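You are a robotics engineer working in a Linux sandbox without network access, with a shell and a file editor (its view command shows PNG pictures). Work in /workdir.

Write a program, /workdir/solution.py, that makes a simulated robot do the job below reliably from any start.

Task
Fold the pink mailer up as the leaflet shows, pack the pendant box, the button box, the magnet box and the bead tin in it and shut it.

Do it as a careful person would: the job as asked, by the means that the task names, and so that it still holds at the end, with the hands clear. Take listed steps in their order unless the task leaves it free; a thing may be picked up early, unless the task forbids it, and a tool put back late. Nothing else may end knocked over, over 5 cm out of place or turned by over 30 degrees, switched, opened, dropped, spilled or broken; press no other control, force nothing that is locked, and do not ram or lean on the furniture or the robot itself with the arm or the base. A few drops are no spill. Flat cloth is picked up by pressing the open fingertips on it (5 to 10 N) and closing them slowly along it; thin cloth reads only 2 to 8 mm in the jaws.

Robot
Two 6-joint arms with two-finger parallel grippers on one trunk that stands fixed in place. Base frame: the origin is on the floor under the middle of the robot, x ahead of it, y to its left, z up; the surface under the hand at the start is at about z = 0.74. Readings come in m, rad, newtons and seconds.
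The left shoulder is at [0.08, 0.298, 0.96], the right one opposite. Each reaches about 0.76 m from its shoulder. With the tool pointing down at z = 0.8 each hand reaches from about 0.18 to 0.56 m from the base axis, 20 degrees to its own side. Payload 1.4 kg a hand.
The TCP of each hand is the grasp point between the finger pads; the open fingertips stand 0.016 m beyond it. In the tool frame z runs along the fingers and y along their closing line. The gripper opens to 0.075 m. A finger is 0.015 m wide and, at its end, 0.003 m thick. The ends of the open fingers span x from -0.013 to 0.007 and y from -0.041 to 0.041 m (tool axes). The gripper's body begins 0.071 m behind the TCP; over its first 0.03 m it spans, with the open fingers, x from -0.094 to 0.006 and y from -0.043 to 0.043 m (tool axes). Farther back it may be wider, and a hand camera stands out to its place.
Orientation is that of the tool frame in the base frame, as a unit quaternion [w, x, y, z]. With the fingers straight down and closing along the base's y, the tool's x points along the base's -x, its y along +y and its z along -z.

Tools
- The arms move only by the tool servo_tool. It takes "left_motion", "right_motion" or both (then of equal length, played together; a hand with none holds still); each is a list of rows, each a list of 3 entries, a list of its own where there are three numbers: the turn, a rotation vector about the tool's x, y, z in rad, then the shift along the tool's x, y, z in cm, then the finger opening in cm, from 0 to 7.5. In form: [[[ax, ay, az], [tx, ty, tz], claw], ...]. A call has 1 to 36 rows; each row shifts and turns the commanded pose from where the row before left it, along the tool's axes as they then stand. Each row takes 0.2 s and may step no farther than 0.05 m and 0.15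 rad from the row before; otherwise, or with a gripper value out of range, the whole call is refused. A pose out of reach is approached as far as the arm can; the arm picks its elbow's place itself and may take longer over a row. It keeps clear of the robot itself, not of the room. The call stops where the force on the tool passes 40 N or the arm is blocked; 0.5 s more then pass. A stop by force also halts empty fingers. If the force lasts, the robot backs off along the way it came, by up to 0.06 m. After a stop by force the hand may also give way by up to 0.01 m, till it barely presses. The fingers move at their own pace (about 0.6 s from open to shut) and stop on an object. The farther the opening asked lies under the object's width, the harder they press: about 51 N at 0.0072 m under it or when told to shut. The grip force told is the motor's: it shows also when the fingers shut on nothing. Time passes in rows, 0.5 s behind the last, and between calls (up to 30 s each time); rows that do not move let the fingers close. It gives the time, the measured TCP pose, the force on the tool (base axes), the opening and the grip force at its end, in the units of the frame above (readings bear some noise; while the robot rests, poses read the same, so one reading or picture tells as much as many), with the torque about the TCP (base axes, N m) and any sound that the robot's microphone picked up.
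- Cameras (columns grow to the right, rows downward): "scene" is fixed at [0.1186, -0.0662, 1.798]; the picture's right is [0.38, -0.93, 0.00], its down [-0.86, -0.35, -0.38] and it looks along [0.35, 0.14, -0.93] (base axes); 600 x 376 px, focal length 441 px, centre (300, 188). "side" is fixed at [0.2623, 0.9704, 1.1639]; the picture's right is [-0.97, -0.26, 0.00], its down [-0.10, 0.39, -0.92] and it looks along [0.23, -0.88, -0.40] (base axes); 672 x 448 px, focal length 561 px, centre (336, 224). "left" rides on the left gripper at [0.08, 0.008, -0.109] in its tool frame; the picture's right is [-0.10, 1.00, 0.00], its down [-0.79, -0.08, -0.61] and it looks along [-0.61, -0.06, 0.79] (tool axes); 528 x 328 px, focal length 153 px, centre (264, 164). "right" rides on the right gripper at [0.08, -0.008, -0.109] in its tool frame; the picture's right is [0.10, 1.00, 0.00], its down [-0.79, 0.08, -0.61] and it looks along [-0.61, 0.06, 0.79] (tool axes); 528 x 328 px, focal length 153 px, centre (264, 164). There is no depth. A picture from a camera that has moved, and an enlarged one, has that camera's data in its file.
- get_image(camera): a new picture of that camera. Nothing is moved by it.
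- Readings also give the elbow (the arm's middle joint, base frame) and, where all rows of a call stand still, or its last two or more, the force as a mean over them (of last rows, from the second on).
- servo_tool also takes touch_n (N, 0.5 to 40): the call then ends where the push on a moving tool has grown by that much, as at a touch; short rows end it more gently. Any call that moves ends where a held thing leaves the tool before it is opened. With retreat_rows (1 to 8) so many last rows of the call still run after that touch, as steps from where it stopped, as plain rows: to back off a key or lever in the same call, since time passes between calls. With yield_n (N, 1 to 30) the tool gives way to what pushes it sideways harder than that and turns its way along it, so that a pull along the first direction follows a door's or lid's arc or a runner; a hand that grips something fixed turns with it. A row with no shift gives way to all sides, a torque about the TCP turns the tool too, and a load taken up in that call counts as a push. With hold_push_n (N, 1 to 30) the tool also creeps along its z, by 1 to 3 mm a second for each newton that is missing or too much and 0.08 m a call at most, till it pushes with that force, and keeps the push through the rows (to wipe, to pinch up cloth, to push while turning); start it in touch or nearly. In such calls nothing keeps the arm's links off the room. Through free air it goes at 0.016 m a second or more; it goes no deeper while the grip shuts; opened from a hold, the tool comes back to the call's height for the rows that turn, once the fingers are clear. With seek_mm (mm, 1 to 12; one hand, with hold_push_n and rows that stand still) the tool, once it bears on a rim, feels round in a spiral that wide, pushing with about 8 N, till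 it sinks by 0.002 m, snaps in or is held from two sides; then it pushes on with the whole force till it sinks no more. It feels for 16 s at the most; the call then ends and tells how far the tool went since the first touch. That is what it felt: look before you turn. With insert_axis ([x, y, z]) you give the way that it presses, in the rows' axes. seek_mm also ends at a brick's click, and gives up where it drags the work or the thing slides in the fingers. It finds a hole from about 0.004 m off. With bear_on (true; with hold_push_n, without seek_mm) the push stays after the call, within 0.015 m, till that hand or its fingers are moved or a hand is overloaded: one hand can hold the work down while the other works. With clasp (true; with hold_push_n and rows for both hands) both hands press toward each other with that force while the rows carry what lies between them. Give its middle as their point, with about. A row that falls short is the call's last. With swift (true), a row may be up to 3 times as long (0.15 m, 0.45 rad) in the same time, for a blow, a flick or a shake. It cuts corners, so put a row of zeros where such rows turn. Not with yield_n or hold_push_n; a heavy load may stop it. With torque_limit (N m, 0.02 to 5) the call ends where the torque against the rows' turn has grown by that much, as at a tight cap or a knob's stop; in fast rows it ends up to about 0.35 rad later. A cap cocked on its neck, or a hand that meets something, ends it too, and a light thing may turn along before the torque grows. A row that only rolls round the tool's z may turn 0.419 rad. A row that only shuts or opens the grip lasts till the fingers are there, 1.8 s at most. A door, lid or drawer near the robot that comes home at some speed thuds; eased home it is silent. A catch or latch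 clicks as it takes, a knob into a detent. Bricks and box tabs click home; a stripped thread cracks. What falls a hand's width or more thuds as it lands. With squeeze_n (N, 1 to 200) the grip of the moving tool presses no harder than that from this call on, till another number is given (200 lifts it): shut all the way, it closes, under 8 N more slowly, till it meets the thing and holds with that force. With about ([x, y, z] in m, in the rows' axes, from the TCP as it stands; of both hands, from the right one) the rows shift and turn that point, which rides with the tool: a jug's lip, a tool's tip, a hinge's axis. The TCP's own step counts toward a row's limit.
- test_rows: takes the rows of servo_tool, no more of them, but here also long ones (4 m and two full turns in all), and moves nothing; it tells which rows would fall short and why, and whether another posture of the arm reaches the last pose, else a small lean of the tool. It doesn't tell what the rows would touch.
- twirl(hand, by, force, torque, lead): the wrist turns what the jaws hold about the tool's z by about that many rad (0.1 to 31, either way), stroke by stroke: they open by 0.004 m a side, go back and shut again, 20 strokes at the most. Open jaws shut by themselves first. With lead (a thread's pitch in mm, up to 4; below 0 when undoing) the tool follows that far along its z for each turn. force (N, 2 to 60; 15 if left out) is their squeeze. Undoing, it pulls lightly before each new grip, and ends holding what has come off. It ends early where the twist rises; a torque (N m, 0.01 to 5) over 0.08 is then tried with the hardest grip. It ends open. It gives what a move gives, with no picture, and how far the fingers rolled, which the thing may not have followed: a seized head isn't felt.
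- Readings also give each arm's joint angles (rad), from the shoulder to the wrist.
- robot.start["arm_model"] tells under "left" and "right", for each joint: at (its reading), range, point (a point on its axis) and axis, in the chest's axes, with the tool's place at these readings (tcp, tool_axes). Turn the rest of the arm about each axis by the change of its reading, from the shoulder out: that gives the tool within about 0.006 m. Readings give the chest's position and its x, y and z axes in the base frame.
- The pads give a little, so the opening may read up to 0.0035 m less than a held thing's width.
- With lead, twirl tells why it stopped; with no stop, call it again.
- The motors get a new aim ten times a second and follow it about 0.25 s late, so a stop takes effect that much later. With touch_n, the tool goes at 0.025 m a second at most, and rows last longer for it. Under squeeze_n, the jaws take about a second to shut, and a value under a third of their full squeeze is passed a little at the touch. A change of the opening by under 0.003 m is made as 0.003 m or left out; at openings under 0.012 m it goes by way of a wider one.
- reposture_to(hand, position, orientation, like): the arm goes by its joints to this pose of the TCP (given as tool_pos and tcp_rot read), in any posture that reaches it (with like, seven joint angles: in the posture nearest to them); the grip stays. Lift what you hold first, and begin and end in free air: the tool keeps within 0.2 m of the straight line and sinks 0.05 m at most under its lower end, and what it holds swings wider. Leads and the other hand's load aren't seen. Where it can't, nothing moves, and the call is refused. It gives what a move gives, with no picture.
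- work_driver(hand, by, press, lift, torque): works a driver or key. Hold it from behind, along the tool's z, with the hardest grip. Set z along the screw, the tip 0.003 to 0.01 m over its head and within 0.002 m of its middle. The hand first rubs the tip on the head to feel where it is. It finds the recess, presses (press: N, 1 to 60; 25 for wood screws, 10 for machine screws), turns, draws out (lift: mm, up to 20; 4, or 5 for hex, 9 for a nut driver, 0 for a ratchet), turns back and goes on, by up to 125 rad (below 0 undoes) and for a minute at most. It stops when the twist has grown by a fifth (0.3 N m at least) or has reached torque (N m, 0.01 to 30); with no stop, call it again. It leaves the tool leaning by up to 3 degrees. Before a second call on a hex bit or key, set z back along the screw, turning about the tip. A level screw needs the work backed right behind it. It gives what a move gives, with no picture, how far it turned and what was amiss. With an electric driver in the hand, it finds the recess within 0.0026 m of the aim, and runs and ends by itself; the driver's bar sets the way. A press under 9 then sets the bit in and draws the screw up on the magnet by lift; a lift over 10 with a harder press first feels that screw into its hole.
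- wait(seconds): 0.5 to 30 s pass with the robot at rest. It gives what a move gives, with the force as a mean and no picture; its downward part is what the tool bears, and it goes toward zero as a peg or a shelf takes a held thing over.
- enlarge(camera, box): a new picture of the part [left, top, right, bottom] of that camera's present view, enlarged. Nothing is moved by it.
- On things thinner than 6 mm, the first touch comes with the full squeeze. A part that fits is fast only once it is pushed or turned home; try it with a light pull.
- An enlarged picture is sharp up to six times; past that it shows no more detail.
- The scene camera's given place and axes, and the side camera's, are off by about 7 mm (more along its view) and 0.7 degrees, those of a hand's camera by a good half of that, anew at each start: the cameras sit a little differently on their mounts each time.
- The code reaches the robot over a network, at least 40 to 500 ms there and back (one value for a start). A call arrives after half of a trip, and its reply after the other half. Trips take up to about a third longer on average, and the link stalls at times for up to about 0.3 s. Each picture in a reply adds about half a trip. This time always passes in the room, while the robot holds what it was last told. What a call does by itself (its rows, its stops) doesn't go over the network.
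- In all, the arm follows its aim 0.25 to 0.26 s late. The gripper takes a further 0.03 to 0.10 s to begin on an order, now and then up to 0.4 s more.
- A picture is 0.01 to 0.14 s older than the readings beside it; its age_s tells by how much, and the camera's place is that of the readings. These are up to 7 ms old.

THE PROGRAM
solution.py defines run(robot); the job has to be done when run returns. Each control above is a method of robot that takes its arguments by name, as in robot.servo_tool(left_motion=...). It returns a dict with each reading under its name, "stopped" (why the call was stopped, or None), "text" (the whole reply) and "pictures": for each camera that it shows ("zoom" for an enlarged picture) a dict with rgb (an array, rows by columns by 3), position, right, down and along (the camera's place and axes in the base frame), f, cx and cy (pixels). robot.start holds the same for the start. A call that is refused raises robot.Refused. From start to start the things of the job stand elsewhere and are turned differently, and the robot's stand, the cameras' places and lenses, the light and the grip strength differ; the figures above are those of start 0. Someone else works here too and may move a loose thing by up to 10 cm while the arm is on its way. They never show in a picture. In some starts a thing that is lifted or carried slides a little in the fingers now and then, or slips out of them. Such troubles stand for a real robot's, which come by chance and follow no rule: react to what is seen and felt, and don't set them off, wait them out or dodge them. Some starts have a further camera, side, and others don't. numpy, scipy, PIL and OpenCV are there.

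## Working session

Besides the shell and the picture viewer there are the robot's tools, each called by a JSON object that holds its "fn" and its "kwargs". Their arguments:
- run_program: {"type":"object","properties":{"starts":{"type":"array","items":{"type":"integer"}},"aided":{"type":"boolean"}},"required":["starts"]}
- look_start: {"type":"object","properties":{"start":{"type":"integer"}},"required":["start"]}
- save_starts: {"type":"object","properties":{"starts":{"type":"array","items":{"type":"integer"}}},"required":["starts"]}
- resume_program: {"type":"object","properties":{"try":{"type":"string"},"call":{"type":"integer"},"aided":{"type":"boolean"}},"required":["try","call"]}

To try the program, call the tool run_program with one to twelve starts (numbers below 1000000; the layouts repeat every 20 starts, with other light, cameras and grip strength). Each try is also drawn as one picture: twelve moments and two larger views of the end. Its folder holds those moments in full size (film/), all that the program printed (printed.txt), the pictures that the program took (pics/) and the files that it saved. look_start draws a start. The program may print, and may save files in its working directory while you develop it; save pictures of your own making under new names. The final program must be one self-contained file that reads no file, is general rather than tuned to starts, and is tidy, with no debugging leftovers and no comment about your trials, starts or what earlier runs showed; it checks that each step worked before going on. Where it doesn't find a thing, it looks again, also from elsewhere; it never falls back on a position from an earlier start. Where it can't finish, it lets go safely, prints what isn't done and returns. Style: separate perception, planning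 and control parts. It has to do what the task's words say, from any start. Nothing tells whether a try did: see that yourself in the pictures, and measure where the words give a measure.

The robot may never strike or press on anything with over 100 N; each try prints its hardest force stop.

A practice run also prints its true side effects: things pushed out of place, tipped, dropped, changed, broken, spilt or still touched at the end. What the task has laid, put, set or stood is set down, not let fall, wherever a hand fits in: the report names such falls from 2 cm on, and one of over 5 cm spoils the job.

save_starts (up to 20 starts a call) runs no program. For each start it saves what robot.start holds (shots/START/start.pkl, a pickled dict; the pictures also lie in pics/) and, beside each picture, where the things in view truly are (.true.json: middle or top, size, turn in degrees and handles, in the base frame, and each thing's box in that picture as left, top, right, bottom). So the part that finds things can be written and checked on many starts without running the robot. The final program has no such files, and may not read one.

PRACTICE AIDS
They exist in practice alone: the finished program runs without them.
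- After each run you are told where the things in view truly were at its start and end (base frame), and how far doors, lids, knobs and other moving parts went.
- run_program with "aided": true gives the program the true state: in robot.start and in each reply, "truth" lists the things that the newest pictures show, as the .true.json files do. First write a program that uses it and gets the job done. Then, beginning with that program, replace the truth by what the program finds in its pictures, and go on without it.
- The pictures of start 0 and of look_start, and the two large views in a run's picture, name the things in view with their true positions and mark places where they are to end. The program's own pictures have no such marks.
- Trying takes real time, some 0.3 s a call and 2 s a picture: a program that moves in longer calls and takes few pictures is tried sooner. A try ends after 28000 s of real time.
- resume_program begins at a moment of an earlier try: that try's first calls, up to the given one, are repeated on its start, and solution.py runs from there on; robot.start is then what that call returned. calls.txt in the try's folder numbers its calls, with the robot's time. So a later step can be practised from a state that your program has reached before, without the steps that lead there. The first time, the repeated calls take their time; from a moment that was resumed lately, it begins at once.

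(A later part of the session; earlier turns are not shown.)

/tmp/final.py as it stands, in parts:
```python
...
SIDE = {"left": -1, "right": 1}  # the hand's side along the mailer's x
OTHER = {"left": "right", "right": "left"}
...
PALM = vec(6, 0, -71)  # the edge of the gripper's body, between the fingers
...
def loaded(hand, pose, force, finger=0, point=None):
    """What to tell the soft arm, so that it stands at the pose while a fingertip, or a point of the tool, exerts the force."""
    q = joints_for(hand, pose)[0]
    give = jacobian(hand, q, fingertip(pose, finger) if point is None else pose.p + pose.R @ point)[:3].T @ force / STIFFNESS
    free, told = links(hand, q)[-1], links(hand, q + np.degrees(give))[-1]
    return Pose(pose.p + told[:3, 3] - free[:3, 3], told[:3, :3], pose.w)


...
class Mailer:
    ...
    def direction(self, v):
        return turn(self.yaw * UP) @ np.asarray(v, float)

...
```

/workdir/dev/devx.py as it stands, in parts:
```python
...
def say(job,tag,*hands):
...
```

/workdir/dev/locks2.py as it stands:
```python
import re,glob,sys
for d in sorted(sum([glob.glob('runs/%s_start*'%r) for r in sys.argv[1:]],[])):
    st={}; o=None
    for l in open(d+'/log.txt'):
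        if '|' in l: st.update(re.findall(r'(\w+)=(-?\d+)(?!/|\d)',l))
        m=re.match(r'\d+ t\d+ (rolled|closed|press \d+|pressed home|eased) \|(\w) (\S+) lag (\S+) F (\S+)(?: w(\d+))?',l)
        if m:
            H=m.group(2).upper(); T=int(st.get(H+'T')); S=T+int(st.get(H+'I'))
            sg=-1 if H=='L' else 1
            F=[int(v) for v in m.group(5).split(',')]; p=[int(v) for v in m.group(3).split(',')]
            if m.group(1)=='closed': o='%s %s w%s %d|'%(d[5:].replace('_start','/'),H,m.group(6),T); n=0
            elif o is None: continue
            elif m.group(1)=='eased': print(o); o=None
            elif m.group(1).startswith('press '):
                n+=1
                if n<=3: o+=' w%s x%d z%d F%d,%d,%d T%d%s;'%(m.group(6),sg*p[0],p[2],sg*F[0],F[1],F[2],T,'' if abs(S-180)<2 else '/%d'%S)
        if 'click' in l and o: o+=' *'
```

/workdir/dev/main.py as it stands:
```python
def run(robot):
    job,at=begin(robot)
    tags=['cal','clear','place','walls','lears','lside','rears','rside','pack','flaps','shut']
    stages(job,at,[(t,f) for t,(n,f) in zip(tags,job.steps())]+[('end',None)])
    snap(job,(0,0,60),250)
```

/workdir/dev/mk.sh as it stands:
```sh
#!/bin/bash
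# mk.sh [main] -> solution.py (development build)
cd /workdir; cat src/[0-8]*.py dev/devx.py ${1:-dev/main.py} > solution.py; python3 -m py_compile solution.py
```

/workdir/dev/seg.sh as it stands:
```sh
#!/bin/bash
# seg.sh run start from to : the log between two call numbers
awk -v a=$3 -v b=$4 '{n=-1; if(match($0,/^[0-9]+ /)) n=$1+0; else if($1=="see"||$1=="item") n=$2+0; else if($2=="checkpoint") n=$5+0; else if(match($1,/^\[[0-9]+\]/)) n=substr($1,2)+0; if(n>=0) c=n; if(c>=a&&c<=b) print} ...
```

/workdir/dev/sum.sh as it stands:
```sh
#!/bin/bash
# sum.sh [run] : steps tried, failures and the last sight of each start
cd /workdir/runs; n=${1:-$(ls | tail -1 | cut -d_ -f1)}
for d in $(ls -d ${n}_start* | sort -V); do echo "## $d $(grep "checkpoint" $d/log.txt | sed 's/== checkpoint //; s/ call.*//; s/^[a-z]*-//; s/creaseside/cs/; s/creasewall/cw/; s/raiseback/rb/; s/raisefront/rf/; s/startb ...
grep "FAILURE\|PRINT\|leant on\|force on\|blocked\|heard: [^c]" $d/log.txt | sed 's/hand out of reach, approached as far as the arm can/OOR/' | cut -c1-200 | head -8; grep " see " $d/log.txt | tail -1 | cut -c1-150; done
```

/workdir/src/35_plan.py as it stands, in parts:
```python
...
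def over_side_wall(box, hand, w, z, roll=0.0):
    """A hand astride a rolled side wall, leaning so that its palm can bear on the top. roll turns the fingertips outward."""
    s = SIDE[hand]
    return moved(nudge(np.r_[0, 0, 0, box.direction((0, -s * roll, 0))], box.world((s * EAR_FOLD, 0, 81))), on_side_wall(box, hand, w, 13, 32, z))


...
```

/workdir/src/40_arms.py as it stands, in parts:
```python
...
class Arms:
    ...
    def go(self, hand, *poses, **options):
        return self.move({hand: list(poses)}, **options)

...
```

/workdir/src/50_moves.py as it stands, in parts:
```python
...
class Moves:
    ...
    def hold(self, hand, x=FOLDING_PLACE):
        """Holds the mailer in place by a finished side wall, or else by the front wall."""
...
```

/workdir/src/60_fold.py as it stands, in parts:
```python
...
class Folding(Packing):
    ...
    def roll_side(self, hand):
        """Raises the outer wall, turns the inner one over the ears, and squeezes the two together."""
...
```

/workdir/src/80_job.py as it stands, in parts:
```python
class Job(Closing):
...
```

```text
truly, parts that move: pink mailer left outer wall turns from 90 (shut) to 0 (open) degrees: -0 at the start, -0.1 to 90.5 on the way, 89.7 at the end; pink mailer left wall top turns from 90 (shut) to 0 (open) degrees: 0 at the start, 0 to 91.1 on the way, 82 at the end; pink mailer left front ear turns from 90 (shut) to 0 (open) degrees: -0 at the start, -51.1 to 154.3 on the way, 89.6 at the end; pink mailer left inner wall turns from 90 (shut) to 0 (open) degrees: 0 at the start, 0 to 136 on the way, 97.4 at the end; pink mailer left back ear turns from 90 (shut) to 0 (open) degrees: 0 at the start, -48.7 to 159.5 on the way, 90 at the end; pink mailer front wall turns from 90 (shut) to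 0 (open) degrees: -0 at the start, -0 to 154.6 on the way, 89.3 at the end; pink mailer right outer wall turns from 90 (shut) to 0 (open) degrees: -0 at the start, -0.6 to 90.4 on the way, 89.7 at the end; pink mailer right wall top turns from 90 (shut) to 0 (open) degrees: 0 at the start, -5.9 to 94.2 on the way, 91.5 at the end
Drawing back: a move was stopped: hand out of reach, approached as far as the arm can: row 2 (row 2: the arm would meet the other arm; short by 0.005 m and 0.07 rad)
Drawing back: a move was stopped: hand out of reach, approached as far as the arm can: row 2 (row 2: the arm would meet the other arm; short by 0.003 m and 0.052 rad)

start 47: the program ran to its end; ended at 1106 s after 590 calls; force stops 0; side effects: none; picture: runs/075_start47/film.png
truly, at the start (base frame, m): pink mailer middle [0.403, 0.099, 0.741], turned -94.0 degrees; pendant box middle [0.417, 0.489, 0.748], turned 4.0 degrees; pink mailer inside top [0.407, 0.099, 0.743], turned -94.0 degrees; button box middle [0.31, 0.318, 0.748], turned 43.0 degrees; magnet box middle [0.502, -0.24, 0.748], turned -103.0 degrees; bead tin middle [0.289, -0.089, 0.748], turned -152.0 degrees; pink mailer left front ear middle [0.321, 0.207, 0.741], turned to -0.0 degrees (shut 90.0, open 0.0); pink mailer left wall top middle [0.414, 0.262, 0.741], turned to 0.0 degrees (shut 90.0, open 0.0); pink mailer left inner wall middle [0.416, 0.303, 0.741], turned to 0.0 degrees (shut 90.0, open 0.0); pink mailer left outer wall middle [0.411, 0.221, 0.741], turned to -0.0 degrees (shut 90.0, open 0.0); pink mailer front wall middle [0.313, 0.105, 0.741], turned to -0.0 degrees (shut 90.0, open 0.0); pink mailer left back ear middle [0.498, 0.196, 0.741], turned to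 0.0 degrees (shut 90.0, open 0.0); pink mailer back wall middle [0.493, 0.093, 0.741], turned to -0.0 degrees (shut 90.0, open 0.0); pink mailer left lid wing middle [0.586, 0.187, 0.741], turned to 0.0 degrees (shut 90.0, open 0.0); pink mailer right front ear middle [0.308, 0.002, 0.741], turned to -0.0 degrees (shut 90.0, open 0.0); pink mailer right outer wall middle [0.395, -0.023, 0.741], turned to -0.0 degrees (shut 90.0, open 0.0)
truly, at the end (base frame, m): pink mailer middle [0.399, 0.003, 0.741], turned -91.0 degrees; pendant box middle [0.398, 0.005, 0.751], turned -1.0 degrees; pink mailer inside top [0.403, 0.003, 0.743], turned -91.0 degrees; button box middle [0.397, 0.007, 0.766], turned -1.0 degrees; magnet box middle [0.394, 0.002, 0.782], turned -91.0 degrees; bead tin middle [0.39, 0.001, 0.797], turned -164.0 degrees; pink mailer left wall top middle [0.401, 0.084, 0.819], turned to 87.6 degrees (shut 90.0, open 0.0); pink mailer right wall top middle [0.398, -0.077, 0.818], turned to 93.1 degrees (shut 90.0, open 0.0); pink mailer left front ear middle [0.372, 0.084, 0.779], turned to 89.5 degrees (shut 90.0, open 0.0); pink mailer left outer wall middle [0.401, 0.087, 0.78], turned to 89.7 degrees (shut 90.0, open 0.0); pink mailer right front ear middle [0.369, -0.076, 0.779], turned to 89.5 degrees (shut 90.0, open 0.0); pink mailer right outer wall middle [0.398, -0.08, 0.78], turned to 89.7 degrees (shut 90.0, open 0.0); pink mailer left inner wall middle [0.401, 0.08, 0.781], turned to 91.8 degrees (shut 90.0, open 0.0); pink mailer left lid wing middle [0.403, 0.073, 0.788], turned to 95.0 degrees (shut 90.0, open 0.0); pink mailer right inner wall middle [0.398, -0.073, 0.781], turned to 86.4 degrees (shut 90.0, open 0.0); pink mailer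 right lid wing middle [0.401, -0.067, 0.788], turned to 93.1 degrees (shut 90.0, open 0.0)
truly, parts that move: pink mailer left front ear turns from 90 (shut) to 0 (open) degrees: -0 at the start, -38 to 156.4 on the way, 89.5 at the end; pink mailer left wall top turns from 90 (shut) to 0 (open) degrees: 0 at the start, 0 to 93.5 on the way, 87.6 at the end; pink mailer left inner wall turns from 90 (shut) to 0 (open) degrees: 0 at the start, 0 to 138.2 on the way, 91.8 at the end; pink mailer left outer wall turns from 90 (shut) to 0 (open) degrees: -0 at the start, -0.8 to 90.4 on the way, 89.7 at the end; pink mailer front wall turns from 90 (shut) to 0 (open) degrees: -0 at the start, -0 to 151.2 on the way, 89.3 at the end; pink mailer left back ear turns from 90 (shut) to 0 (open) degrees: 0 at the start, -58.9 to 155.3 on the way, 89.5 at the end; pink mailer back wall turns from 90 (shut) to 0 (open) degrees: -0 at the start, -0.8 to 156.6 on the way, 89.2 at the end; pink mailer left lid wing turns from 90 (shut) to 0 (open) degrees: 0 at the start, 0 to 163.4 on the way, 95 at the end

start 48: the program ran to its end; ended at 838 s after 559 calls; force stops 0; side effects: none; picture: runs/075_start48/film.png
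truly, at the start (base frame, m): pink mailer middle [0.408, 0.005, 0.741], turned -100.0 degrees; pendant box middle [0.561, 0.236, 0.748], turned 86.0 degrees; pink mailer inside top [0.412, 0.004, 0.743], turned -100.0 degrees; button box middle [0.403, 0.33, 0.748], turned 65.0 degrees; magnet box middle [0.493, -0.251, 0.748], turned 35.0 degrees; bead tin middle [0.327, -0.318, 0.748], turned 131.0 degrees; pink mailer right wall top middle [0.38, -0.156, 0.741], turned to 0.0 degrees (shut 90.0, open 0.0); pink mailer right inner wall middle [0.373, -0.197, 0.741], turned to 0.0 degrees (shut 90.0, open 0.0); pink mailer right outer wall middle [0.387, -0.115, 0.741], turned to -0.0 degrees (shut 90.0, open 0.0); pink mailer right front ear middle [0.303, -0.081, 0.741], turned to -0.0 degrees (shut 90.0, open 0.0); pink mailer right back ear middle [0.477, -0.111, 0.741], turned to 0.0 degrees (shut 90.0, open 0.0); pink mailer left front ear middle [0.338, 0.122, 0.741], turned to -0.0 degrees (shut 90.0, open 0.0); pink mailer front wall middle [0.319, 0.021, 0.741], turned to -0.0 degrees (shut 90.0, open 0.0); pink mailer left outer wall middle [0.429, 0.125, 0.741], turned to -0.0 degrees (shut 90.0, open 0.0); pink mailer left wall top middle [0.436, 0.167, 0.741], turned to 0.0 degrees (shut 90.0, open 0.0); pink mailer back wall middle [0.497, -0.01, 0.741], turned to -0.0 degrees (shut 90.0, open 0.0)
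truly, at the end (base frame, m): pink mailer middle [0.409, 0.01, 0.741], turned -90.0 degrees; pendant box middle [0.407, 0.014, 0.751], turned 91.0 degrees; pink mailer inside top [0.413, 0.01, 0.743], turned -90.0 degrees; button box middle [0.409, 0.014, 0.766], turned 1.0 degrees; magnet box middle [0.406, 0.011, 0.782], turned 1.0 degrees; bead tin middle [0.404, 0.011, 0.797], turned 137.0 degrees; pink mailer left wall top middle [0.408, 0.09, 0.818], turned to 91.3 degrees (shut 90.0, open 0.0); pink mailer right wall top middle [0.409, -0.07, 0.818], turned to 93.2 degrees (shut 90.0, open 0.0); pink mailer left front ear middle [0.379, 0.09, 0.779], turned to 89.5 degrees (shut 90.0, open 0.0); pink mailer left outer wall middle [0.408, 0.094, 0.78], turned to 89.7 degrees (shut 90.0, open 0.0); pink mailer right front ear middle [0.38, -0.07, 0.779], turned to 89.5 degrees (shut 90.0, open 0.0); pink mailer right outer wall middle [0.409, -0.073, 0.78], turned to 89.7 degrees (shut 90.0, open 0.0); pink mailer left inner wall middle [0.408, 0.087, 0.781], turned to 88.2 degrees (shut 90.0, open 0.0); pink mailer left lid wing middle [0.411, 0.081, 0.788], turned to 93.3 degrees (shut 90.0, open 0.0); pink mailer right inner wall middle [0.409, -0.066, 0.781], turned to 86.2 degrees (shut 90.0, open 0.0); pink mailer right lid wing middle [0.412, -0.06, 0.788], turned to 94.0 degrees (shut 90.0, open 0.0)
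truly, parts that move: pink mailer right wall top turns from 90 (shut) to 0 (open) degrees: 0 at the start, 0 to 94.2 on the way, 93.2 at the end; pink mailer right inner wall turns from 90 (shut) to 0 (open) degrees: 0 at the start, 0 to 136.3 on the way, 86.2 at the end; pink mailer right outer wall turns from 90 (shut) to 0 (open) degrees: -0 at the start, -0.6 to 90.4 on the way, 89.7 at the end; pink mailer right front ear turns from 90 (shut) to 0 (open) degrees: -0 at the start, -30.9 to 166.7 on the way, 89.5 at the end; pink mailer right back ear turns from 90 (shut) to 0 (open) degrees: 0 at the start, -40.1 to 157.5 on the way, 89.5 at the end; pink mailer left front ear turns from 90 (shut) to 0 (open) degrees: -0 at the start, -30.5 to 155.9 on the way, 89.5 at the end; pink mailer front wall turns from 90 (shut) to 0 (open) degrees: -0 at the start, -0 to 149.4 on the way, 89.3 at the end; pink mailer left outer wall turns from 90 (shut) to 0 (open) degrees: -0 at the start, -0.1 to 90.4 on the way, 89.7 at the end

start 49: the program ran to its end; ended at 853 s after 443 calls; force stops 0; side effects: none; picture: runs/075_start49/film.png
truly, at the start (base frame, m): pink mailer middle [0.355, 0.094, 0.741], turned -88.0 degrees; pendant box middle [0.263, 0.366, 0.748], turned -143.0 degrees; pink mailer inside top [0.359, 0.095, 0.743], turned -88.0 degrees; button box middle [0.464, 0.319, 0.748], turned -152.0 degrees; magnet box middle [0.356, -0.23, 0.748], turned -170.0 degrees; bead tin middle [0.523, -0.25, 0.748], turned -69.0 degrees; pink mailer right front ear middle [0.27, -0.011, 0.741], turned to -0.0 degrees (shut 90.0, open 0.0); pink mailer right wall top middle [0.36, -0.069, 0.741], turned to 0.0 degrees (shut 90.0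, open 0.0); pink mailer right outer wall middle [0.359, -0.027, 0.741], turned to -0.0 degrees (shut 90.0, open 0.0); pink mailer right inner wall middle [0.362, -0.11, 0.741], turned to 0.0 degrees (shut 90.0, open 0.0); pink mailer front wall middle [0.265, 0.092, 0.741], turned to -0.0 degrees (shut 90.0, open 0.0); pink mailer right back ear middle [0.447, -0.005, 0.741], turned to 0.0 degrees (shut 90.0, open 0.0); pink mailer left front ear middle [0.263, 0.194, 0.741], turned to -0.0 degrees (shut 90.0, open 0.0); pink mailer left outer wall middle [0.351, 0.216, 0.741], turned to -0.0 degrees (shut 90.0, open 0.0); pink mailer left wall top middle [0.349, 0.258, 0.741], turned to 0.0 degrees (shut 90.0, open 0.0); pink mailer back wall middle [0.445, 0.097, 0.741], turned to -0.0 degrees (shut 90.0, open 0.0)
truly, at the end (base frame, m): pink mailer middle [0.287, -0.306, 0.797], turned -48.0 degrees; pendant box middle [0.432, 0.42, 0.748], turned -143.0 degrees; pink mailer inside top [0.289, -0.305, 0.793], turned -48.0 degrees; button box middle [0.53, 0.386, 0.748], turned -144.0 degrees; magnet box middle [0.444, -0.378, 0.748], turned 165.0 degrees; bead tin middle [0.339, -0.395, 0.748], turned -94.0 degrees; pink mailer right wall top middle [0.422, -0.361, 0.804], turned to 32.3 degrees (shut 90.0, open 0.0); pink mailer right outer wall middle [0.381, -0.365, 0.802], turned to 52.2 degrees (shut 90.0, open 0.0); pink mailer right front ear middle [0.367, -0.341, 0.83], turned to 89.1 degrees (shut 90.0, open 0.0); pink mailer right inner wall middle [0.411, -0.324, 0.803], turned to 76.0 degrees (shut 90.0, open 0.0); pink mailer right back ear middle [0.37, -0.341, 0.772], turned to 89.6 degrees (shut 90.0, open 0.0); pink mailer front wall middle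 [0.313, -0.279, 0.849], turned to 90.3 degrees (shut 90.0, open 0.0); pink mailer right lid wing middle [0.45, -0.298, 0.75], turned to -1.1 degrees (shut 90.0, open 0.0); pink mailer back wall middle [0.319, -0.281, 0.745], turned to 89.0 degrees (shut 90.0, open 0.0); pink mailer lid middle [0.385, -0.223, 0.746], turned to 0.3 degrees (shut 90.0, open 0.0); pink mailer left front ear middle [0.26, -0.221, 0.822], turned to 89.5 degrees (shut 90.0, open 0.0)
truly, parts that move: pink mailer right front ear turns from 90 (shut) to 0 (open) degrees: -0 at the start, -41.9 to 159.3 on the way, 89.1 at the end; pink mailer right wall top turns from 90 (shut) to 0 (open) degrees: 0 at the start, -0.2 to 59.2 on the way, 32.3 at the end; pink mailer right outer wall turns from 90 (shut) to 0 (open) degrees: -0 at the start, -0.6 to 90.4 on the way, 52.2 at the end; pink mailer right inner wall turns from 90 (shut) to 0 (open) degrees: 0 at the start, 0 to 137.2 on the way, 76 at the end; pink mailer front wall turns from 90 (shut) to 0 (open) degrees: -0 at the start, -0 to 152.2 on the way, 90.3 at the end; pink mailer right back ear turns from 90 (shut) to 0 (open) degrees: 0 at the start, -55 to 161.8 on the way, 89.6 at the end; pink mailer left front ear turns from 90 (shut) to 0 (open) degrees: -0 at the start, -42 to 156.6 on the way, 89.5 at the end; pink mailer left outer wall turns from 90 (shut) to 0 (open) degrees: -0 at the start, -0.1 to 90.3 on the way, 89.6 at the end
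Drawing back: a move was stopped: hand out of reach, approached as far as the arm can: row 2 (row 2: the arm would meet the other arm; short by 0.007 m and 0.087 rad)

start 50: the program ran to its end; ended at 1037 s after 585 calls; force stops 1, the hardest at 44 N; side effects: none; picture: runs/075_start50/film.png
truly, at the start (base frame, m): pink mailer middle [0.457, -0.012, 0.741], turned -69.0 degrees; pendant box middle [0.394, 0.28, 0.748], turned -52.0 degrees; pink mailer inside top [0.461, -0.011, 0.743], turned -69.0 degrees; button box middle [0.541, 0.277, 0.748], turned -139.0 degrees; magnet box middle [0.673, -0.22, 0.748], turned -70.0 degrees; bead tin middle [0.489, -0.35, 0.748], turned -11.0 degrees; pink mailer front wall middle [0.373, -0.044, 0.741], turned to -0.0 degrees (shut 90.0, open 0.0); pink mailer right front ear middle [0.411, -0.14, 0.741], turned to -0.0 degrees (shut 90.0, open 0.0); pink mailer left front ear middle [0.338, 0.053, 0.741], turned to -0.0 degrees (shut 90.0, open 0.0); pink mailer right outer wall middle [0.5, -0.126, 0.741], turned to -0.0 degrees (shut 90.0, open 0.0); pink mailer left wall top middle [0.399, 0.141, 0.741], turned to 0.0 degrees (shut 90.0, open 0.0); pink mailer right wall top middle [0.515, -0.166, 0.741], turned to 0.0 degrees (shut 90.0, open 0.0); pink mailer left inner wall middle [0.385, 0.179, 0.741], turned to 0.0 degrees (shut 90.0, open 0.0); pink mailer left outer wall middle [0.414, 0.102, 0.741], turned to -0.0 degrees (shut 90.0, open 0.0); pink mailer right inner wall middle [0.53, -0.204, 0.741], turned to 0.0 degrees (shut 90.0, open 0.0); pink mailer right back ear middle [0.576, -0.077, 0.741], turned to 0.0 degrees (shut 90.0, open 0.0)
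truly, at the end (base frame, m): pink mailer middle [0.396, 0.007, 0.741], turned -90.0 degrees; pendant box middle [0.392, 0.011, 0.751], turned -1.0 degrees; pink mailer inside top [0.4, 0.007, 0.743], turned -90.0 degrees; button box middle [0.39, 0.012, 0.766], turned -179.0 degrees; magnet box middle [0.396, 0.006, 0.782], turned -91.0 degrees; bead tin middle [0.393, 0.005, 0.797], turned -4.0 degrees; pink mailer left wall top middle [0.396, 0.087, 0.819], turned to 89.0 degrees (shut 90.0, open 0.0); pink mailer right wall top middle [0.395, -0.073, 0.818], turned to 91.3 degrees (shut 90.0, open 0.0); pink mailer left front ear middle [0.367, 0.087, 0.779], turned to 89.9 degrees (shut 90.0, open 0.0); pink mailer left outer wall middle [0.396, 0.09, 0.78], turned to 89.7 degrees (shut 90.0, open 0.0); pink mailer left inner wall middle [0.396, 0.083, 0.781], turned to 90.4 degrees (shut 90.0, open 0.0); pink mailer left lid wing middle [0.398, 0.077, 0.788], turned to 94.0 degrees (shut 90.0, open 0.0); pink mailer right front ear middle [0.366, -0.073, 0.779], turned to 89.5 degrees (shut 90.0, open 0.0); pink mailer right outer wall middle [0.395, -0.077, 0.78], turned to 89.7 degrees (shut 90.0, open 0.0); pink mailer left back ear middle [0.424, 0.087, 0.778], turned to 89.8 degrees (shut 90.0, open 0.0); pink mailer right inner wall middle [0.395, -0.07, 0.781], turned to 88.2 degrees (shut 90.0, open 0.0)
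truly, parts that move: pink mailer front wall turns from 90 (shut) to 0 (open) degrees: -0 at the start, -0.4 to 149.4 on the way, 89.3 at the end; pink mailer right front ear turns from 90 (shut) to 0 (open) degrees: -0 at the start, -31.4 to 156.1 on the way, 89.5 at the end; pink mailer left front ear turns from 90 (shut) to 0 (open) degrees: -0 at the start, -31 to 157.8 on the way, 89.9 at the end; pink mailer right outer wall turns from 90 (shut) to 0 (open) degrees: -0 at the start, -0.8 to 90.4 on the way, 89.7 at the end; pink mailer left wall top turns from 90 (shut) to 0 (open) degrees: 0 at the start, -0.3 to 94.8 on the way, 89 at the end; pink mailer right wall top turns from 90 (shut) to 0 (open) degrees: 0 at the start, -0.9 to 93.5 on the way, 91.3 at the end; pink mailer left inner wall turns from 90 (shut) to 0 (open) degrees: 0 at the start, 0 to 135.8 on the way, 90.4 at the end; pink mailer left outer wall turns from 90 (shut) to 0 (open) degrees: -0 at the start, -0.1 to 90.4 on the way, 89.7 at the end

start 51: the program ran to its end; ended at 1072 s after 631 calls; force stops 0; side effects: none; picture: runs/075_start51/film.png
truly, at the start (base frame, m): pink mailer middle [0.252, 0.054, 0.741], turned -68.0 degrees; pendant box middle [0.299, 0.359, 0.748], turned -22.0 degrees; pink mailer inside top [0.255, 0.056, 0.743], turned -68.0 degrees; button box middle [0.454, 0.33, 0.748], turned 1.0 degrees; magnet box middle [0.379, -0.221, 0.748], turned 41.0 degrees; bead tin middle [0.541, -0.109, 0.748], turned -10.0 degrees; pink mailer left lid wing middle [0.379, 0.213, 0.741], turned to 0.0 degrees (shut 90.0, open 0.0); pink mailer right outer wall middle [0.297, -0.059, 0.741], turned to -0.0 degrees (shut 90.0, open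 0.0); pink mailer left back ear middle [0.296, 0.183, 0.741], turned to 0.0 degrees (shut 90.0, open 0.0); pink mailer right front ear middle [0.207, -0.074, 0.741], turned to -0.0 degrees (shut 90.0, open 0.0); pink mailer right wall top middle [0.312, -0.098, 0.741], turned to 0.0 degrees (shut 90.0, open 0.0); pink mailer right inner wall middle [0.327, -0.136, 0.741], turned to 0.0 degrees (shut 90.0, open 0.0); pink mailer right back ear middle [0.372, -0.008, 0.741], turned to 0.0 degrees (shut 90.0, open 0.0); pink mailer front wall middle [0.168, 0.021, 0.741], turned to -0.0 degrees (shut 90.0, open 0.0); pink mailer lid middle [0.417, 0.12, 0.741], turned to -0.0 degrees (shut 90.0, open 0.0); pink mailer back wall middle [0.335, 0.088, 0.741], turned to -0.0 degrees (shut 90.0, open 0.0)
truly, at the end (base frame, m): pink mailer middle [0.409, 0.004, 0.741], turned -90.0 degrees; pendant box middle [0.405, 0.01, 0.751], turned 0.0 degrees; pink mailer inside top [0.413, 0.004, 0.743], turned -90.0 degrees; button box middle [0.404, 0.009, 0.766], turned 0.0 degrees; magnet box middle [0.407, 0.007, 0.782], turned -1.0 degrees; bead tin middle [0.407, 0.004, 0.797], turned -32.0 degrees; pink mailer left wall top middle [0.409, 0.084, 0.819], turned to 87.6 degrees (shut 90.0, open 0.0); pink mailer right wall top middle [0.409, -0.077, 0.818], turned to 91.5 degrees (shut 90.0, open 0.0); pink mailer left front ear middle [0.379, 0.084, 0.779], turned to 89.7 degrees (shut 90.0, open 0.0); pink mailer left outer wall middle [0.409, 0.087, 0.78], turned to 89.7 degrees (shut 90.0, open 0.0); pink mailer right front ear middle [0.38, -0.077, 0.779], turned to 89.5 degrees (shut 90.0, open 0.0); pink mailer right outer wall middle [0.409, -0.08, 0.78], turned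 to 89.7 degrees (shut 90.0, open 0.0); pink mailer left inner wall middle [0.409, 0.08, 0.781], turned to 91.9 degrees (shut 90.0, open 0.0); pink mailer right inner wall middle [0.409, -0.073, 0.781], turned to 88.0 degrees (shut 90.0, open 0.0); pink mailer left lid wing middle [0.411, 0.073, 0.788], turned to 95.2 degrees (shut 90.0, open 0.0); pink mailer right lid wing middle [0.412, -0.066, 0.788], turned to 95.2 degrees (shut 90.0, open 0.0)
truly, parts that move: pink mailer left lid wing turns from 90 (shut) to 0 (open) degrees: 0 at the start, 0 to 163.8 on the way, 95.2 at the end; pink mailer right outer wall turns from 90 (shut) to 0 (open) degrees: -0 at the start, -0.6 to 90.4 on the way, 89.7 at the end; pink mailer left back ear turns from 90 (shut) to 0 (open) degrees: 0 at the start, -50.7 to 156.8 on the way, 90.1 at the end; pink mailer right front ear turns from 90 (shut) to 0 (open) degrees: -0 at the start, -39.8 to 157.4 on the way, 89.5 at the end; pink mailer right wall top turns from 90 (shut) to 0 (open) degrees: 0 at the start, -0.8 to 93.8 on the way, 91.5 at the end; pink mailer right inner wall turns from 90 (shut) to 0 (open) degrees: 0 at the start, 0 to 138.5 on the way, 88 at the end; pink mailer right back ear turns from 90 (shut) to 0 (open) degrees: 0 at the start, -50.7 to 162.9 on the way, 89.5 at the end; pink mailer front wall turns from 90 (shut) to 0 (open) degrees: -0 at the start, -0 to 151.6 on the way, 89.3 at the end
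Drawing back: the tab of the right wall did not click home

start 56: the program ran to its end; ended at 203 s after 181 calls; force stops 0; side effects: none; picture: runs/075_start56/film.png
truly, at the start (base frame, m): pink mailer middle [0.384, 0.004, 0.741], turned -94.0 degrees; pendant box middle [0.564, 0.199, 0.748], turned 64.0 degrees; pink mailer inside top [0.388, 0.003, 0.743], turned -94.0 degrees; button box middle [0.535, 0.317, 0.748], turned 130.0 degrees; magnet box middle [0.49, -0.245, 0.748], turned 169.0 degrees; bead tin middle [0.35, -0.351, 0.748], turned 58.0 degrees; pink mailer right inner wall middle [0.371, -0.201, 0.741], turned to 0.0 degrees (shut 90.0, open 0.0); pink mailer right wall top middle [0.374, -0.16, 0.741], turned to 0.0 degrees (shut 90.0, open 0.0); pink mailer right outer wall middle [0.376, -0.118, 0.741], turned to -0.0 degrees (shut 90.0, open 0.0); pink mailer right back ear middle [0.466, -0.104, 0.741], turned to 0.0 degrees (shut 90.0, open 0.0); pink mailer right front ear middle [0.289, -0.094, 0.741], turned to -0.0 degrees (shut 90.0, open 0.0); pink mailer right lid wing middle [0.554, -0.107, 0.741], turned to 0.0 degrees (shut 90.0, open 0.0); pink mailer back wall middle [0.474, -0.002, 0.741], turned to -0.0 degrees (shut 90.0, open 0.0); pink mailer front wall middle [0.294, 0.009, 0.741], turned to -0.0 degrees (shut 90.0, open 0.0); pink mailer lid middle [0.562, -0.007, 0.741], turned to -0.0 degrees (shut 90.0, open 0.0); pink mailer left inner wall middle [0.396, 0.208, 0.741], turned to 0.0 degrees (shut 90.0, open 0.0)
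truly, at the end (base frame, m): pink mailer middle [0.338, -0.003, 0.741], turned -91.0 degrees; pendant box middle [0.436, 0.376, 0.748], turned 87.0 degrees; pink mailer inside top [0.342, -0.003, 0.743], turned -91.0 degrees; button box middle [0.518, 0.443, 0.748], turned 145.0 degrees; magnet box middle [0.449, -0.392, 0.748], turned 150.0 degrees; bead tin middle [0.347, -0.409, 0.748], turned 47.0 degrees; pink mailer left inner wall middle [0.341, 0.199, 0.761], turned to 14.3 degrees (shut 90.0, open 0.0); pink mailer right inner wall middle [0.334, -0.208, 0.742], turned to -0.0 degrees (shut 90.0, open 0.0); pink mailer left wall top middle [0.341, 0.16, 0.748], turned to 1.0 degrees (shut 90.0, open 0.0); pink mailer right wall top middle [0.335, -0.167, 0.742], turned to 0.5 degrees (shut 90.0, open 0.0); pink mailer left outer wall middle [0.34, 0.119, 0.745], turned to 4.7 degrees (shut 90.0, open 0.0); pink mailer right outer wall middle [0.336, -0.125, 0.742], turned to 0.0 degrees (shut 90.0, open 0.0); pink mailer left front ear middle [0.251, 0.101, 0.742], turned to 0.1 degrees (shut 90.0, open 0.0); pink mailer right front ear middle [0.247, -0.104, 0.742], turned to 0.1 degrees (shut 90.0, open 0.0); pink mailer right back ear middle [0.424, -0.108, 0.742], turned to 0.1 degrees (shut 90.0, open 0.0); pink mailer left back ear middle [0.428, 0.098, 0.742], turned to 0.2 degrees (shut 90.0, open 0.0)
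truly, parts that move: pink mailer right inner wall turns from 90 (shut) to 0 (open) degrees: 0 at the start, 0 to 0 on the way, -0 at the end; pink mailer right wall top turns from 90 (shut) to 0 (open) degrees: 0 at the start, 0 to 0.5 on the way, 0.5 at the end; pink mailer right outer wall turns from 90 (shut) to 0 (open) degrees: -0 at the start, -0.1 to -0 on the way, 0 at the end; pink mailer right back ear turns from 90 (shut) to 0 (open) degrees: 0 at the start, 0 to 0.1 on the way, 0.1 at the end; pink mailer right front ear turns from 90 (shut) to 0 (open) degrees: -0 at the start, -0 to 0.1 on the way, 0.1 at the end; pink mailer right lid wing turns from 90 (shut) to 0 (open) degrees: 0 at the start, 0 to 0 on the way, 0 at the end; pink mailer back wall turns from 90 (shut) to 0 (open) degrees: -0 at the start, -0 to -0 on the way, 0 at the end; pink mailer front wall turns from 90 (shut) to 0 (open) degrees: -0 at the start, -0 to 0.1 on the way, 0.1 at the end
Drawing back: the finger slipped off the edge of the left wall
Drawing back: the finger slipped off the edge of the left wall

start 60: the program ran to its end; ended at 928 s after 527 calls; force stops 0; side effects: none; picture: runs/075_start60/film.png
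truly, at the start (base frame, m): pink mailer middle [0.404, 0.18, 0.741], turned -75.0 degrees; pendant box middle [0.603, 0.42, 0.748], turned 7.0 degrees; pink mailer inside top [0.408, 0.181, 0.743], turned -75.0 degrees; button box middle [0.437, 0.498, 0.748], turned -37.0 degrees; magnet box middle [0.436, -0.228, 0.748], turned -112.0 degrees; bead tin middle [0.577, -0.066, 0.748], turned 3.0 degrees; pink mailer left front ear middle [0.291, 0.256, 0.741], turned to -0.0 degrees (shut 90.0, open 0.0); pink mailer left outer wall middle [0.371, 0.298, 0.741], turned to -0.0 degrees (shut 90.0, open 0.0); pink mailer front wall middle [0.317, 0.156, 0.741], turned to -0.0 degrees (shut 90.0, open 0.0); pink mailer left wall top middle [0.36, 0.338, 0.741], turned to 0.0 degrees (shut 90.0, open 0.0); pink mailer left inner wall middle [0.349, 0.377, 0.741], turned to 0.0 degrees (shut 90.0, open 0.0); pink mailer left back ear middle [0.462, 0.303, 0.741], turned to 0.0 degrees (shut 90.0, open 0.0); pink mailer back wall middle [0.491, 0.204, 0.741], turned to -0.0 degrees (shut 90.0, open 0.0); pink mailer right front ear middle [0.346, 0.057, 0.741], turned to -0.0 degrees (shut 90.0, open 0.0); pink mailer right outer wall middle [0.436, 0.062, 0.741], turned to -0.0 degrees (shut 90.0, open 0.0); pink mailer right back ear middle [0.516, 0.104, 0.741], turned to 0.0 degrees (shut 90.0, open 0.0)
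truly, at the end (base frame, m): pink mailer middle [0.406, 0.009, 0.741], turned -91.0 degrees; pendant box middle [0.402, 0.011, 0.751], turned -1.0 degrees; pink mailer inside top [0.41, 0.009, 0.743], turned -91.0 degrees; button box middle [0.401, 0.011, 0.766], turned -1.0 degrees; magnet box middle [0.401, 0.007, 0.782], turned -91.0 degrees; bead tin middle [0.399, 0.008, 0.797], turned -21.0 degrees; pink mailer left wall top middle [0.408, 0.089, 0.818], turned to 91.2 degrees (shut 90.0, open 0.0); pink mailer right wall top middle [0.405, -0.071, 0.818], turned to 93.3 degrees (shut 90.0, open 0.0); pink mailer left front ear middle [0.379, 0.09, 0.779], turned to 89.5 degrees (shut 90.0, open 0.0); pink mailer left outer wall middle [0.408, 0.092, 0.78], turned to 89.7 degrees (shut 90.0, open 0.0); pink mailer left inner wall middle [0.408, 0.085, 0.781], turned to 88.2 degrees (shut 90.0, open 0.0); pink mailer left lid wing middle [0.411, 0.079, 0.788], turned to 94.5 degrees (shut 90.0, open 0.0); pink mailer right front ear middle [0.376, -0.07, 0.779], turned to 89.5 degrees (shut 90.0, open 0.0); pink mailer right outer wall middle [0.405, -0.075, 0.78], turned to 89.7 degrees (shut 90.0, open 0.0); pink mailer left back ear middle [0.436, 0.088, 0.778], turned to 89.5 degrees (shut 90.0, open 0.0); pink mailer right inner wall middle [0.405, -0.067, 0.781], turned to 86.1 degrees (shut 90.0, open 0.0)
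truly, parts that move: pink mailer left front ear turns from 90 (shut) to 0 (open) degrees: -0 at the start, -49.8 to 156.3 on the way, 89.5 at the end; pink mailer left outer wall turns from 90 (shut) to 0 (open) degrees: -0 at the start, -0.4 to 90.4 on the way, 89.7 at the end; pink mailer front wall turns from 90 (shut) to 0 (open) degrees: -0 at the start, -0 to 154.3 on the way, 89.3 at the end; pink mailer left wall top turns from 90 (shut) to 0 (open) degrees: 0 at the start, -0.1 to 94.1 on the way, 91.2 at the end; pink mailer left inner wall turns from 90 (shut) to 0 (open) degrees: 0 at the start, 0 to 136.6 on the way, 88.2 at the end; pink mailer left back ear turns from 90 (shut) to 0 (open) degrees: 0 at the start, -59.4 to 157.2 on the way, 89.5 at the end; pink mailer back wall turns from 90 (shut) to 0 (open) degrees: -0 at the start, -0.5 to 156.8 on the way, 89.4 at the end; pink mailer right front ear turns from 90 (shut) to 0 (open) degrees: -0 at the start, -49.7 to 165 on the way, 89.5 at the end
```

```bash
cd /workdir; dev/sum.sh 075 | cut -c1-220 && python3 dev/locks2.py 075 | cut -c1-130; dev/seg.sh 075 49 0 500 200 | grep -B12 -A14 "Drawing" | sed 's/ told [^ ]* palm [^ ]*//' | head -40
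```

```text
## 075_start39 place cs159 cw183 rb205 tb223 cw233 cs253 rf273 sbe291 fe309 fe321 co334 rbw344 lk350 sbe372 fe392 fe403 co416 lk426 pack fw553 fw563 ft575 sl586 end 
   [454] stopped in row 5 (right hand): the force on the tool passed its limit at 43 N (the readings are from after the stop); the commanded pose is now the measured one
   see 605 (413,6,-90.4) sc 0.90 miss [ 0.7 -0.4] -0.1 LID=88/92
## 075_start45 place cs99 cw123 rb145 tb163 cw173 cs193 rf213 sbe231 fe249 fe261 co275 rbw285 lk291 sbe313 fe332 fe343 co357 lk367 pack fw499 fw509 ft521 sl533 end 
   see 552 (411,4,-91.9) sc 0.93 miss [ 0.3 -0.6] 0.5 LID=91/92
## 075_start46 place cs140 cw164 rb186 tb204 cw214 cs234 rf254 sbe272 fe291 fe303 co316 rbw326 lk332 sbe354 fe374 fe386 co405 lk415 lk431 lk461 pack fw591 fw601 ft613 sl625 end 
PRINT Drawing back: a move was stopped: OOR: row 2 (row 2: the arm would meet the other arm; short by 0.005 m and 0.07 rad)
PRINT Drawing back: a move was stopped: OOR: row 2 (row 2: the arm would meet the other arm; short by 0.003 m and 0.052 rad)
   [478] stopped in row 6 (right hand): the force on the tool passed its limit at 42 N (the readings are from after the stop); the commanded pose is now the measured one
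   see 644 (420,3,-88.6) sc 0.91 miss [ 0.8 -0.5] 0.0 LID=90/92 LT=90/82 LI=90/97
## 075_start47 place cs110 cw134 rb155 tb173 cw183 cs203 rf223 sbe241 fe260 fe272 co286 rbw296 lk302 sbe334 fe353 fe366 fe378 co392 lk402 pack fw536 fw546 ft558 sl570 end 
   see 589 (409,3,-91.0) sc 0.89 miss [ 0.9 -0.9] 0.4 LID=92/92
## 075_start48 place cs122 cw146 rb168 tb186 cw196 cs216 rf236 sbe254 fe272 fe284 co297 rbw307 lk313 sbe336 fe354 fe365 co380 lk394 pack fw505 fw515 ft527 sl539 end 
   see 558 (412,3,-89.7) sc 0.93 miss [ 1.2 -0.1] -0.3 LID=88/92
## 075_start49 place cs115 cw139 rb161 tb179 cw189 cs209 rf229 sbe247 fe266 fe277 co291 rbw301 lk307 sbe330 fe349 fe362 co377 lk387 
PRINT Drawing back: a move was stopped: OOR: row 2 (row 2: the arm would meet the other arm; short by 0.007 m and 0.087 rad)
FAILURE Failure('lost sight of the mailer') [('stages', 2191), ('<lambda>', 2074), ('build_side', 1915), ('look', 1293)]
   see 442 (405,-147,-150.2) sc 0.06 miss [184.5  84.7] 102.3 FW=106/90 BW=-1/89 LID=66/0 TK=120/0 RFE=36/89 RBE=-4/90 RW=-10/-1 RO=-0/52 RT=38/32 RI=
## 075_start50 place cs124 cw148 rb170 tb188 cw198 cs218 rf238 sbe256 fe275 fe286 co299 rbw309 lk315 sbe340 fe359 fe370 co383 lk393 pack fw530 fw540 ft552 sl565 end 
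   [332] stopped in row 5 (left hand): the force on the tool passed its limit at 44 N (the readings are from after the stop); the commanded pose is now the measured one
   see 584 (410,5,-90.3) sc 0.87 miss [ 0.4 -0.1] 0.4 LID=90/92
## 075_start51 place cs134 cw158 rb180 tb198 cw208 cs228 rf248 sbe266 fe284 fe296 co310 rbw320 lk326 sbe349 fe368 fe383 co396 lk406 lk456 pack fw577 fw587 ft599 sl611 end 
PRINT Drawing back: the tab of the right wall did not click home
   see 630 (417,3,-89.9) sc 0.87 miss [-0.3 -0.4] 0.3 LID=87/92
## 075_start56 place cs116 cs140 cs160 
PRINT Drawing back: the finger slipped off the edge of the left wall
PRINT Drawing back: the finger slipped off the edge of the left wall
FAILURE Failure('the left inner stays at 13 degrees') [('stages', 2191), ('raise_walls', 1890), ('achieve', 1303)]
   see 180 (341,2,-91.1) sc 0.78 miss [0.1 0.1] -0.0 LI=13/14
## 075_start60 place cs94 cw118 rb140 tb158 cw168 cs188 rf208 sbe226 fe245 fe257 co270 rbw280 lk286 sbe309 fe328 fe339 co352 lk362 pack fw473 fw483 ft495 sl507 end 
   see 526 (411,7,-90.6) sc 0.88 miss [-0.2 -1. ] 0.7 LID=91/92
075/39 L w17 56| w14 x83 z17 F-2,-6,21 T72; * w14 x83 z15 F-1,-7,23 T85;
075/39 R w20 54| w16 x86 z19 F-1,-4,23 T62; w16 x86 z18 F-1,-7,28 T64; w16 x88 z13 F-1,-6,27 T64;
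075/39 R w16 64| w17 x86 z19 F0,-6,22 T66; w17 x86 z18 F-2,-5,27 T68; w17 x87 z14 F-1,-6,28 T68; *
075/45 L w17 61| * w17 x83 z17 F-1,-9,20 T81;
075/45 R w20 52| w16 x86 z19 F0,-5,19 T59; w16 x86 z18 F0,-4,25 T59; w16 x89 z14 F0,-3,30 T61;
075/45 R w17 60| w17 x87 z18 F-1,-6,22 T62; w17 x87 z18 F-1,-6,27 T62; w18 x89 z15 F-2,-6,28 T64;
075/45 R w14 64| * w14 x86 z17 F2,-9,20 T80;
075/46 L w19 51| w14 x86 z19 F2,-8,22 T62; * w15 x86 z17 F-2,-8,26 T80;
075/46 R w17 54| w12 x80 z20 F-2,-5,17 T65; w12 x80 z20 F-1,-5,18 T65;
075/46 R w17 61| * w14 x82 z16 F-4,-4,20 T94;
075/47 L w15 57| w14 x83 z18 F-1,-7,15 T62; w14 x83 z17 F-2,-5,21 T62; w14 x84 z16 F-2,-6,26 T65;
075/47 L w17 60| w17 x87 z17 F1,-8,17 T68; * w17 x87 z15 F-2,-5,20 T80;
075/47 R w19 54| w16 x86 z19 F-2,-5,23 T62; w16 x87 z18 F-4,-4,27 T62; w16 x88 z15 F-2,-7,28 T64;
075/47 R w18 62| w18 x88 z19 F-1,-6,20 T65; w18 x88 z18 F-2,-7,25 T73; w18 x90 z15 F-3,-6,30 T78; *
075/48 L w14 60| w14 x83 z18 F-3,-4,19 T63; w14 x83 z17 F-2,-5,23 T70; w14 x84 z15 F-3,-6,27 T72; *
075/48 R w16 59| w16 x86 z18 F-2,-5,21 T63; w16 x86 z16 F-1,-7,24 T73; * w16 x86 z14 F-1,-7,27 T80;
075/49 L w17 56| w13 x82 z17 F2,-5,20 T78; * w14 x82 z16 F-2,-5,24 T82;
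075/50 L w15 58| w14 x84 z18 F-1,-7,23 T69; w14 x84 z17 F-1,-6,28 T69; w14 x85 z14 F-1,-6,28 T74; *
075/50 R w16 58| w16 x83 z16 F-2,-3,17 T61; w16 x84 z15 F-1,-4,19 T63; w16 x84 z14 F-2,-2,25 T66;
075/50 R w17 60| w17 x83 z16 F-2,-2,17 T63; w17 x84 z15 F-2,-2,19 T66; w17 x85 z13 F-1,-3,25 T71;
075/50 R w10 65| w11 x79 z15 F0,-2,13 T65; w12 x80 z14 F-1,-2,20 T69; w12 x81 z13 F-1,-3,25 T69; *
075/51 L w14 61| w14 x82 z19 F-3,-10,26 T72; * w14 x83 z16 F-1,-10,28 T82;
075/51 R w20 54| w17 x87 z18 F0,-6,23 T60; w17 x87 z17 F-2,-6,29 T60; w17 x89 z15 F-2,-4,30 T60;
075/51 R w18 60| w18 x87 z18 F-2,-4,23 T63; w18 x88 z17 F-2,-5,27 T65; w18 x90 z14 F-2,-4,28 T67;
075/51 R w10 68| w11 x79 z17 F6,-10,25 T68; w10 x79 z16 F4,-3,29 T68; w11 x81 z12 F5,-5,30 T68;
075/51 R w14 61| w14 x84 z18 F-1,-8,23 T68; w14 x84 z17 F-3,-5,25 T73; * w14 x85 z14 F-3,-7,27 T84;
075/60 L w16 58| w15 x83 z18 F-2,-7,21 T65; w15 x83 z16 F-2,-6,24 T74; * w15 x84 z14 F-3,-6,27 T83;
075/60 R w20 53| w16 x85 z20 F-2,-5,20 T64; w16 x85 z18 F-3,-4,28 T69; w16 x87 z16 F-2,-5,29 T72; *
   w 2.1
381 t576 outer creased |r 97,-13,134 lag -10,3,-2 F 3,1,3 w2 |l -73,8,35 lag 6,3,4 F -3,-2,0 w8 |box 3,-2,3 -2 t1 | RI=26
384 t580 let go |r 175,-27,186 lag -1,0,0 F 0,0,-1 w36 |box 3,-3,2 -1 t0 | RI=31 LID=-2
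   see 387 (433,10,-92.0) sc 0.82 miss [ 1.5 -1.1] 0.1 RO=38/0
== lockside387
389 t588 scoop |r 124,-10,41 lag 0,-1,-3 F 2,2,1 w62 |l -73,8,34 lag 6,6,6 F 0,0,0 w8 |box 3,-2,2 +0 t0 | RT=3 RO=81 RFE=93 RI=42
390 t591 scooped |r 81,10,63 lag -9,-7,1 F 9,-2,3 w67 |l -75,7,34 lag 18,8,9 F -8,0,0 w9 |box 0,4,4 +4 t2 | RT=11 RI=78 RO=90
   [391] stopped in row 6 (right hand): the held thing left the tool
   [393] stopped in row 2 (right hand): the held thing left the tool
   [394] stopped in row 2 (right hand): the held thing left the tool
395 t599 rolled |r 75,14,27 lag 0,-1,-2 F 1,-1,3 w15 att -0.7,33,0 |l -76,8,37 lag 5,2,2 F -2,0,0 w8 |box 0,1,4 +1 t1 | LI=89 RI=125 RBE=90 RFE=90 RT=48
   [396] right OOR: row 2 (row 2: the arm would meet the other arm; short by 0.007 m and 0.087 rad)
PRINT Drawing back: a move was stopped: OOR: row 2 (row 2: the arm would meet the other arm; short by 0.007 m and 0.087 rad)
397 t601 withdrew |r 79,14,22 lag -1,-1,2 F 2,-2,2 w36 |box 1,0,3 +1 t1 | RT=41
   [398] right OOR: row 1 (row 1: the arm would meet the other arm; short by 0.018 m and 0.0 rad)
398 t602 withdrew |r 79,14,22 lag 0,0,0 F 2,-2,1 w36 |box 1,0,3 +1 t1 | 
   [399] right OOR: row 1 (row 1: the arm would meet the other arm; short by 0.017 m and 0.0 rad)
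399 t603 withdrew |r 79,14,22 lag 0,0,0 F 0,-1,2 w36 |box 1,0,3 +1 t1 | 
400 t604 withdrew |l -75,7,39 lag 0,0,0 F 0,1,-2 w36 |box 8,1,2 +0 t0 | RI=123 LT=90 RT=37
401 t605 withdrew |l -72,-42,87 lag -1,0,-1 F 1,2,-1 w36 |box 10,2,2 +1 t0 | 
402 t606 withdrew |l -72,-46,139 lag -1,0,0 F -1,1,-1 w36 |box 10,2,2 +1 t0 | 
   see 406 (436,15,-88.1) sc 0.06 miss [214.9 -92.7] 8.2 FW=63/90 BW=94/89 LW=90/-0 RBE=-55/90 RO=-1/90 RT=38/57 RI=0/123
   see 410 (429,-146,-106.8) sc 0.03 miss [ 77.5 -58.6] 27.0 FW=108/90 BW=93/89 LW=-11/-0 RFE=-45/90 RBE=45/90 RW=42/-1 RO=66/90 RT=38/58 RI=5/121
   see 414 (435,15,-88.0) sc 0.06 miss [215.  -92.8] 8.1 FW=63/90 BW=93/89 LW=90/-0 RFE=60/90 RBE=-55/90 RO=-1/90 RT=38/59 RI=0/121
   see 418 (426,-146,-106.6) sc 0.03 miss [ 75.7 -57.7] 26.8 FW=75/90 LW=-12/-0 RFE=-45/90 RBE=45/90 RW=42/-1 RO=64/90 RT=38/59 RI=3/120
   see 422 (436,7,-92.8) sc 0.04 miss [ 326.2 -133.8] 44.9 FW=0/90 BW=83/89 TK=-6/0 LW=58/-0 RFE=25/89 RBE=-10/90 RW=14/-1 RO=16/52 RT=38/32 RI=12/76
   see 426 (405,-151,-148.8) sc 0.06 miss [185.  77.] 101.0 FW=84/90 BW=-0/89 LID=-20/-1 TK=113/0 LW=137/-0 RFE=1/89 RBE=-5/90 RO=12/52 RT=38/32 RI=26/76
```

```bash
cd /workdir && cat > dev/exp1.py <<'EOF'
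def lock_side(self, hand):
    self.hold(OTHER[hand])
    arms, box, s = self.arms, self.box, SIDE[hand]
    def pressing(z, force, drag, roll, w):
        return loaded(hand, over_side_wall(box, hand, w, z, roll), box.direction((-s * drag, 0, -force)), point=PALM)
    arms.heard = ""
    self.roll_side(hand)
    self.busy.add(hand)
    def do(tag, *a, **k):
        arms.go(hand, pressing(*a), speed=40, may_stop=True, **k); say(self, "press %s %s" % (tag, a), hand)
    for drag in DRAGS:
        do("in", 20, 0, 2, 2, 16)
        do("touch", 15, 2, 2, 2, 16)
        do("open", 15, 2, drag, 2, 22)
        do("a", 12, 2, drag, 2, 22)
        do("b", 9, 2, drag, 2, 22)
        do("c", 9, 8, drag, 2, 22)
        arms.go(hand, pressing(15, 0, 1, 2, 16), speed=40, may_stop=True)
    raise Exception("done")
DRAGS=(6,0,-3,10,3)
Job.lock_side=lock_side
EOF
cat dev/exp1.py dev/main.py > /tmp/m.py; dev/mk.sh /tmp/m.py; echo 075 > dev/from; echo pack > dev/stop
```

```text
(no output)
```

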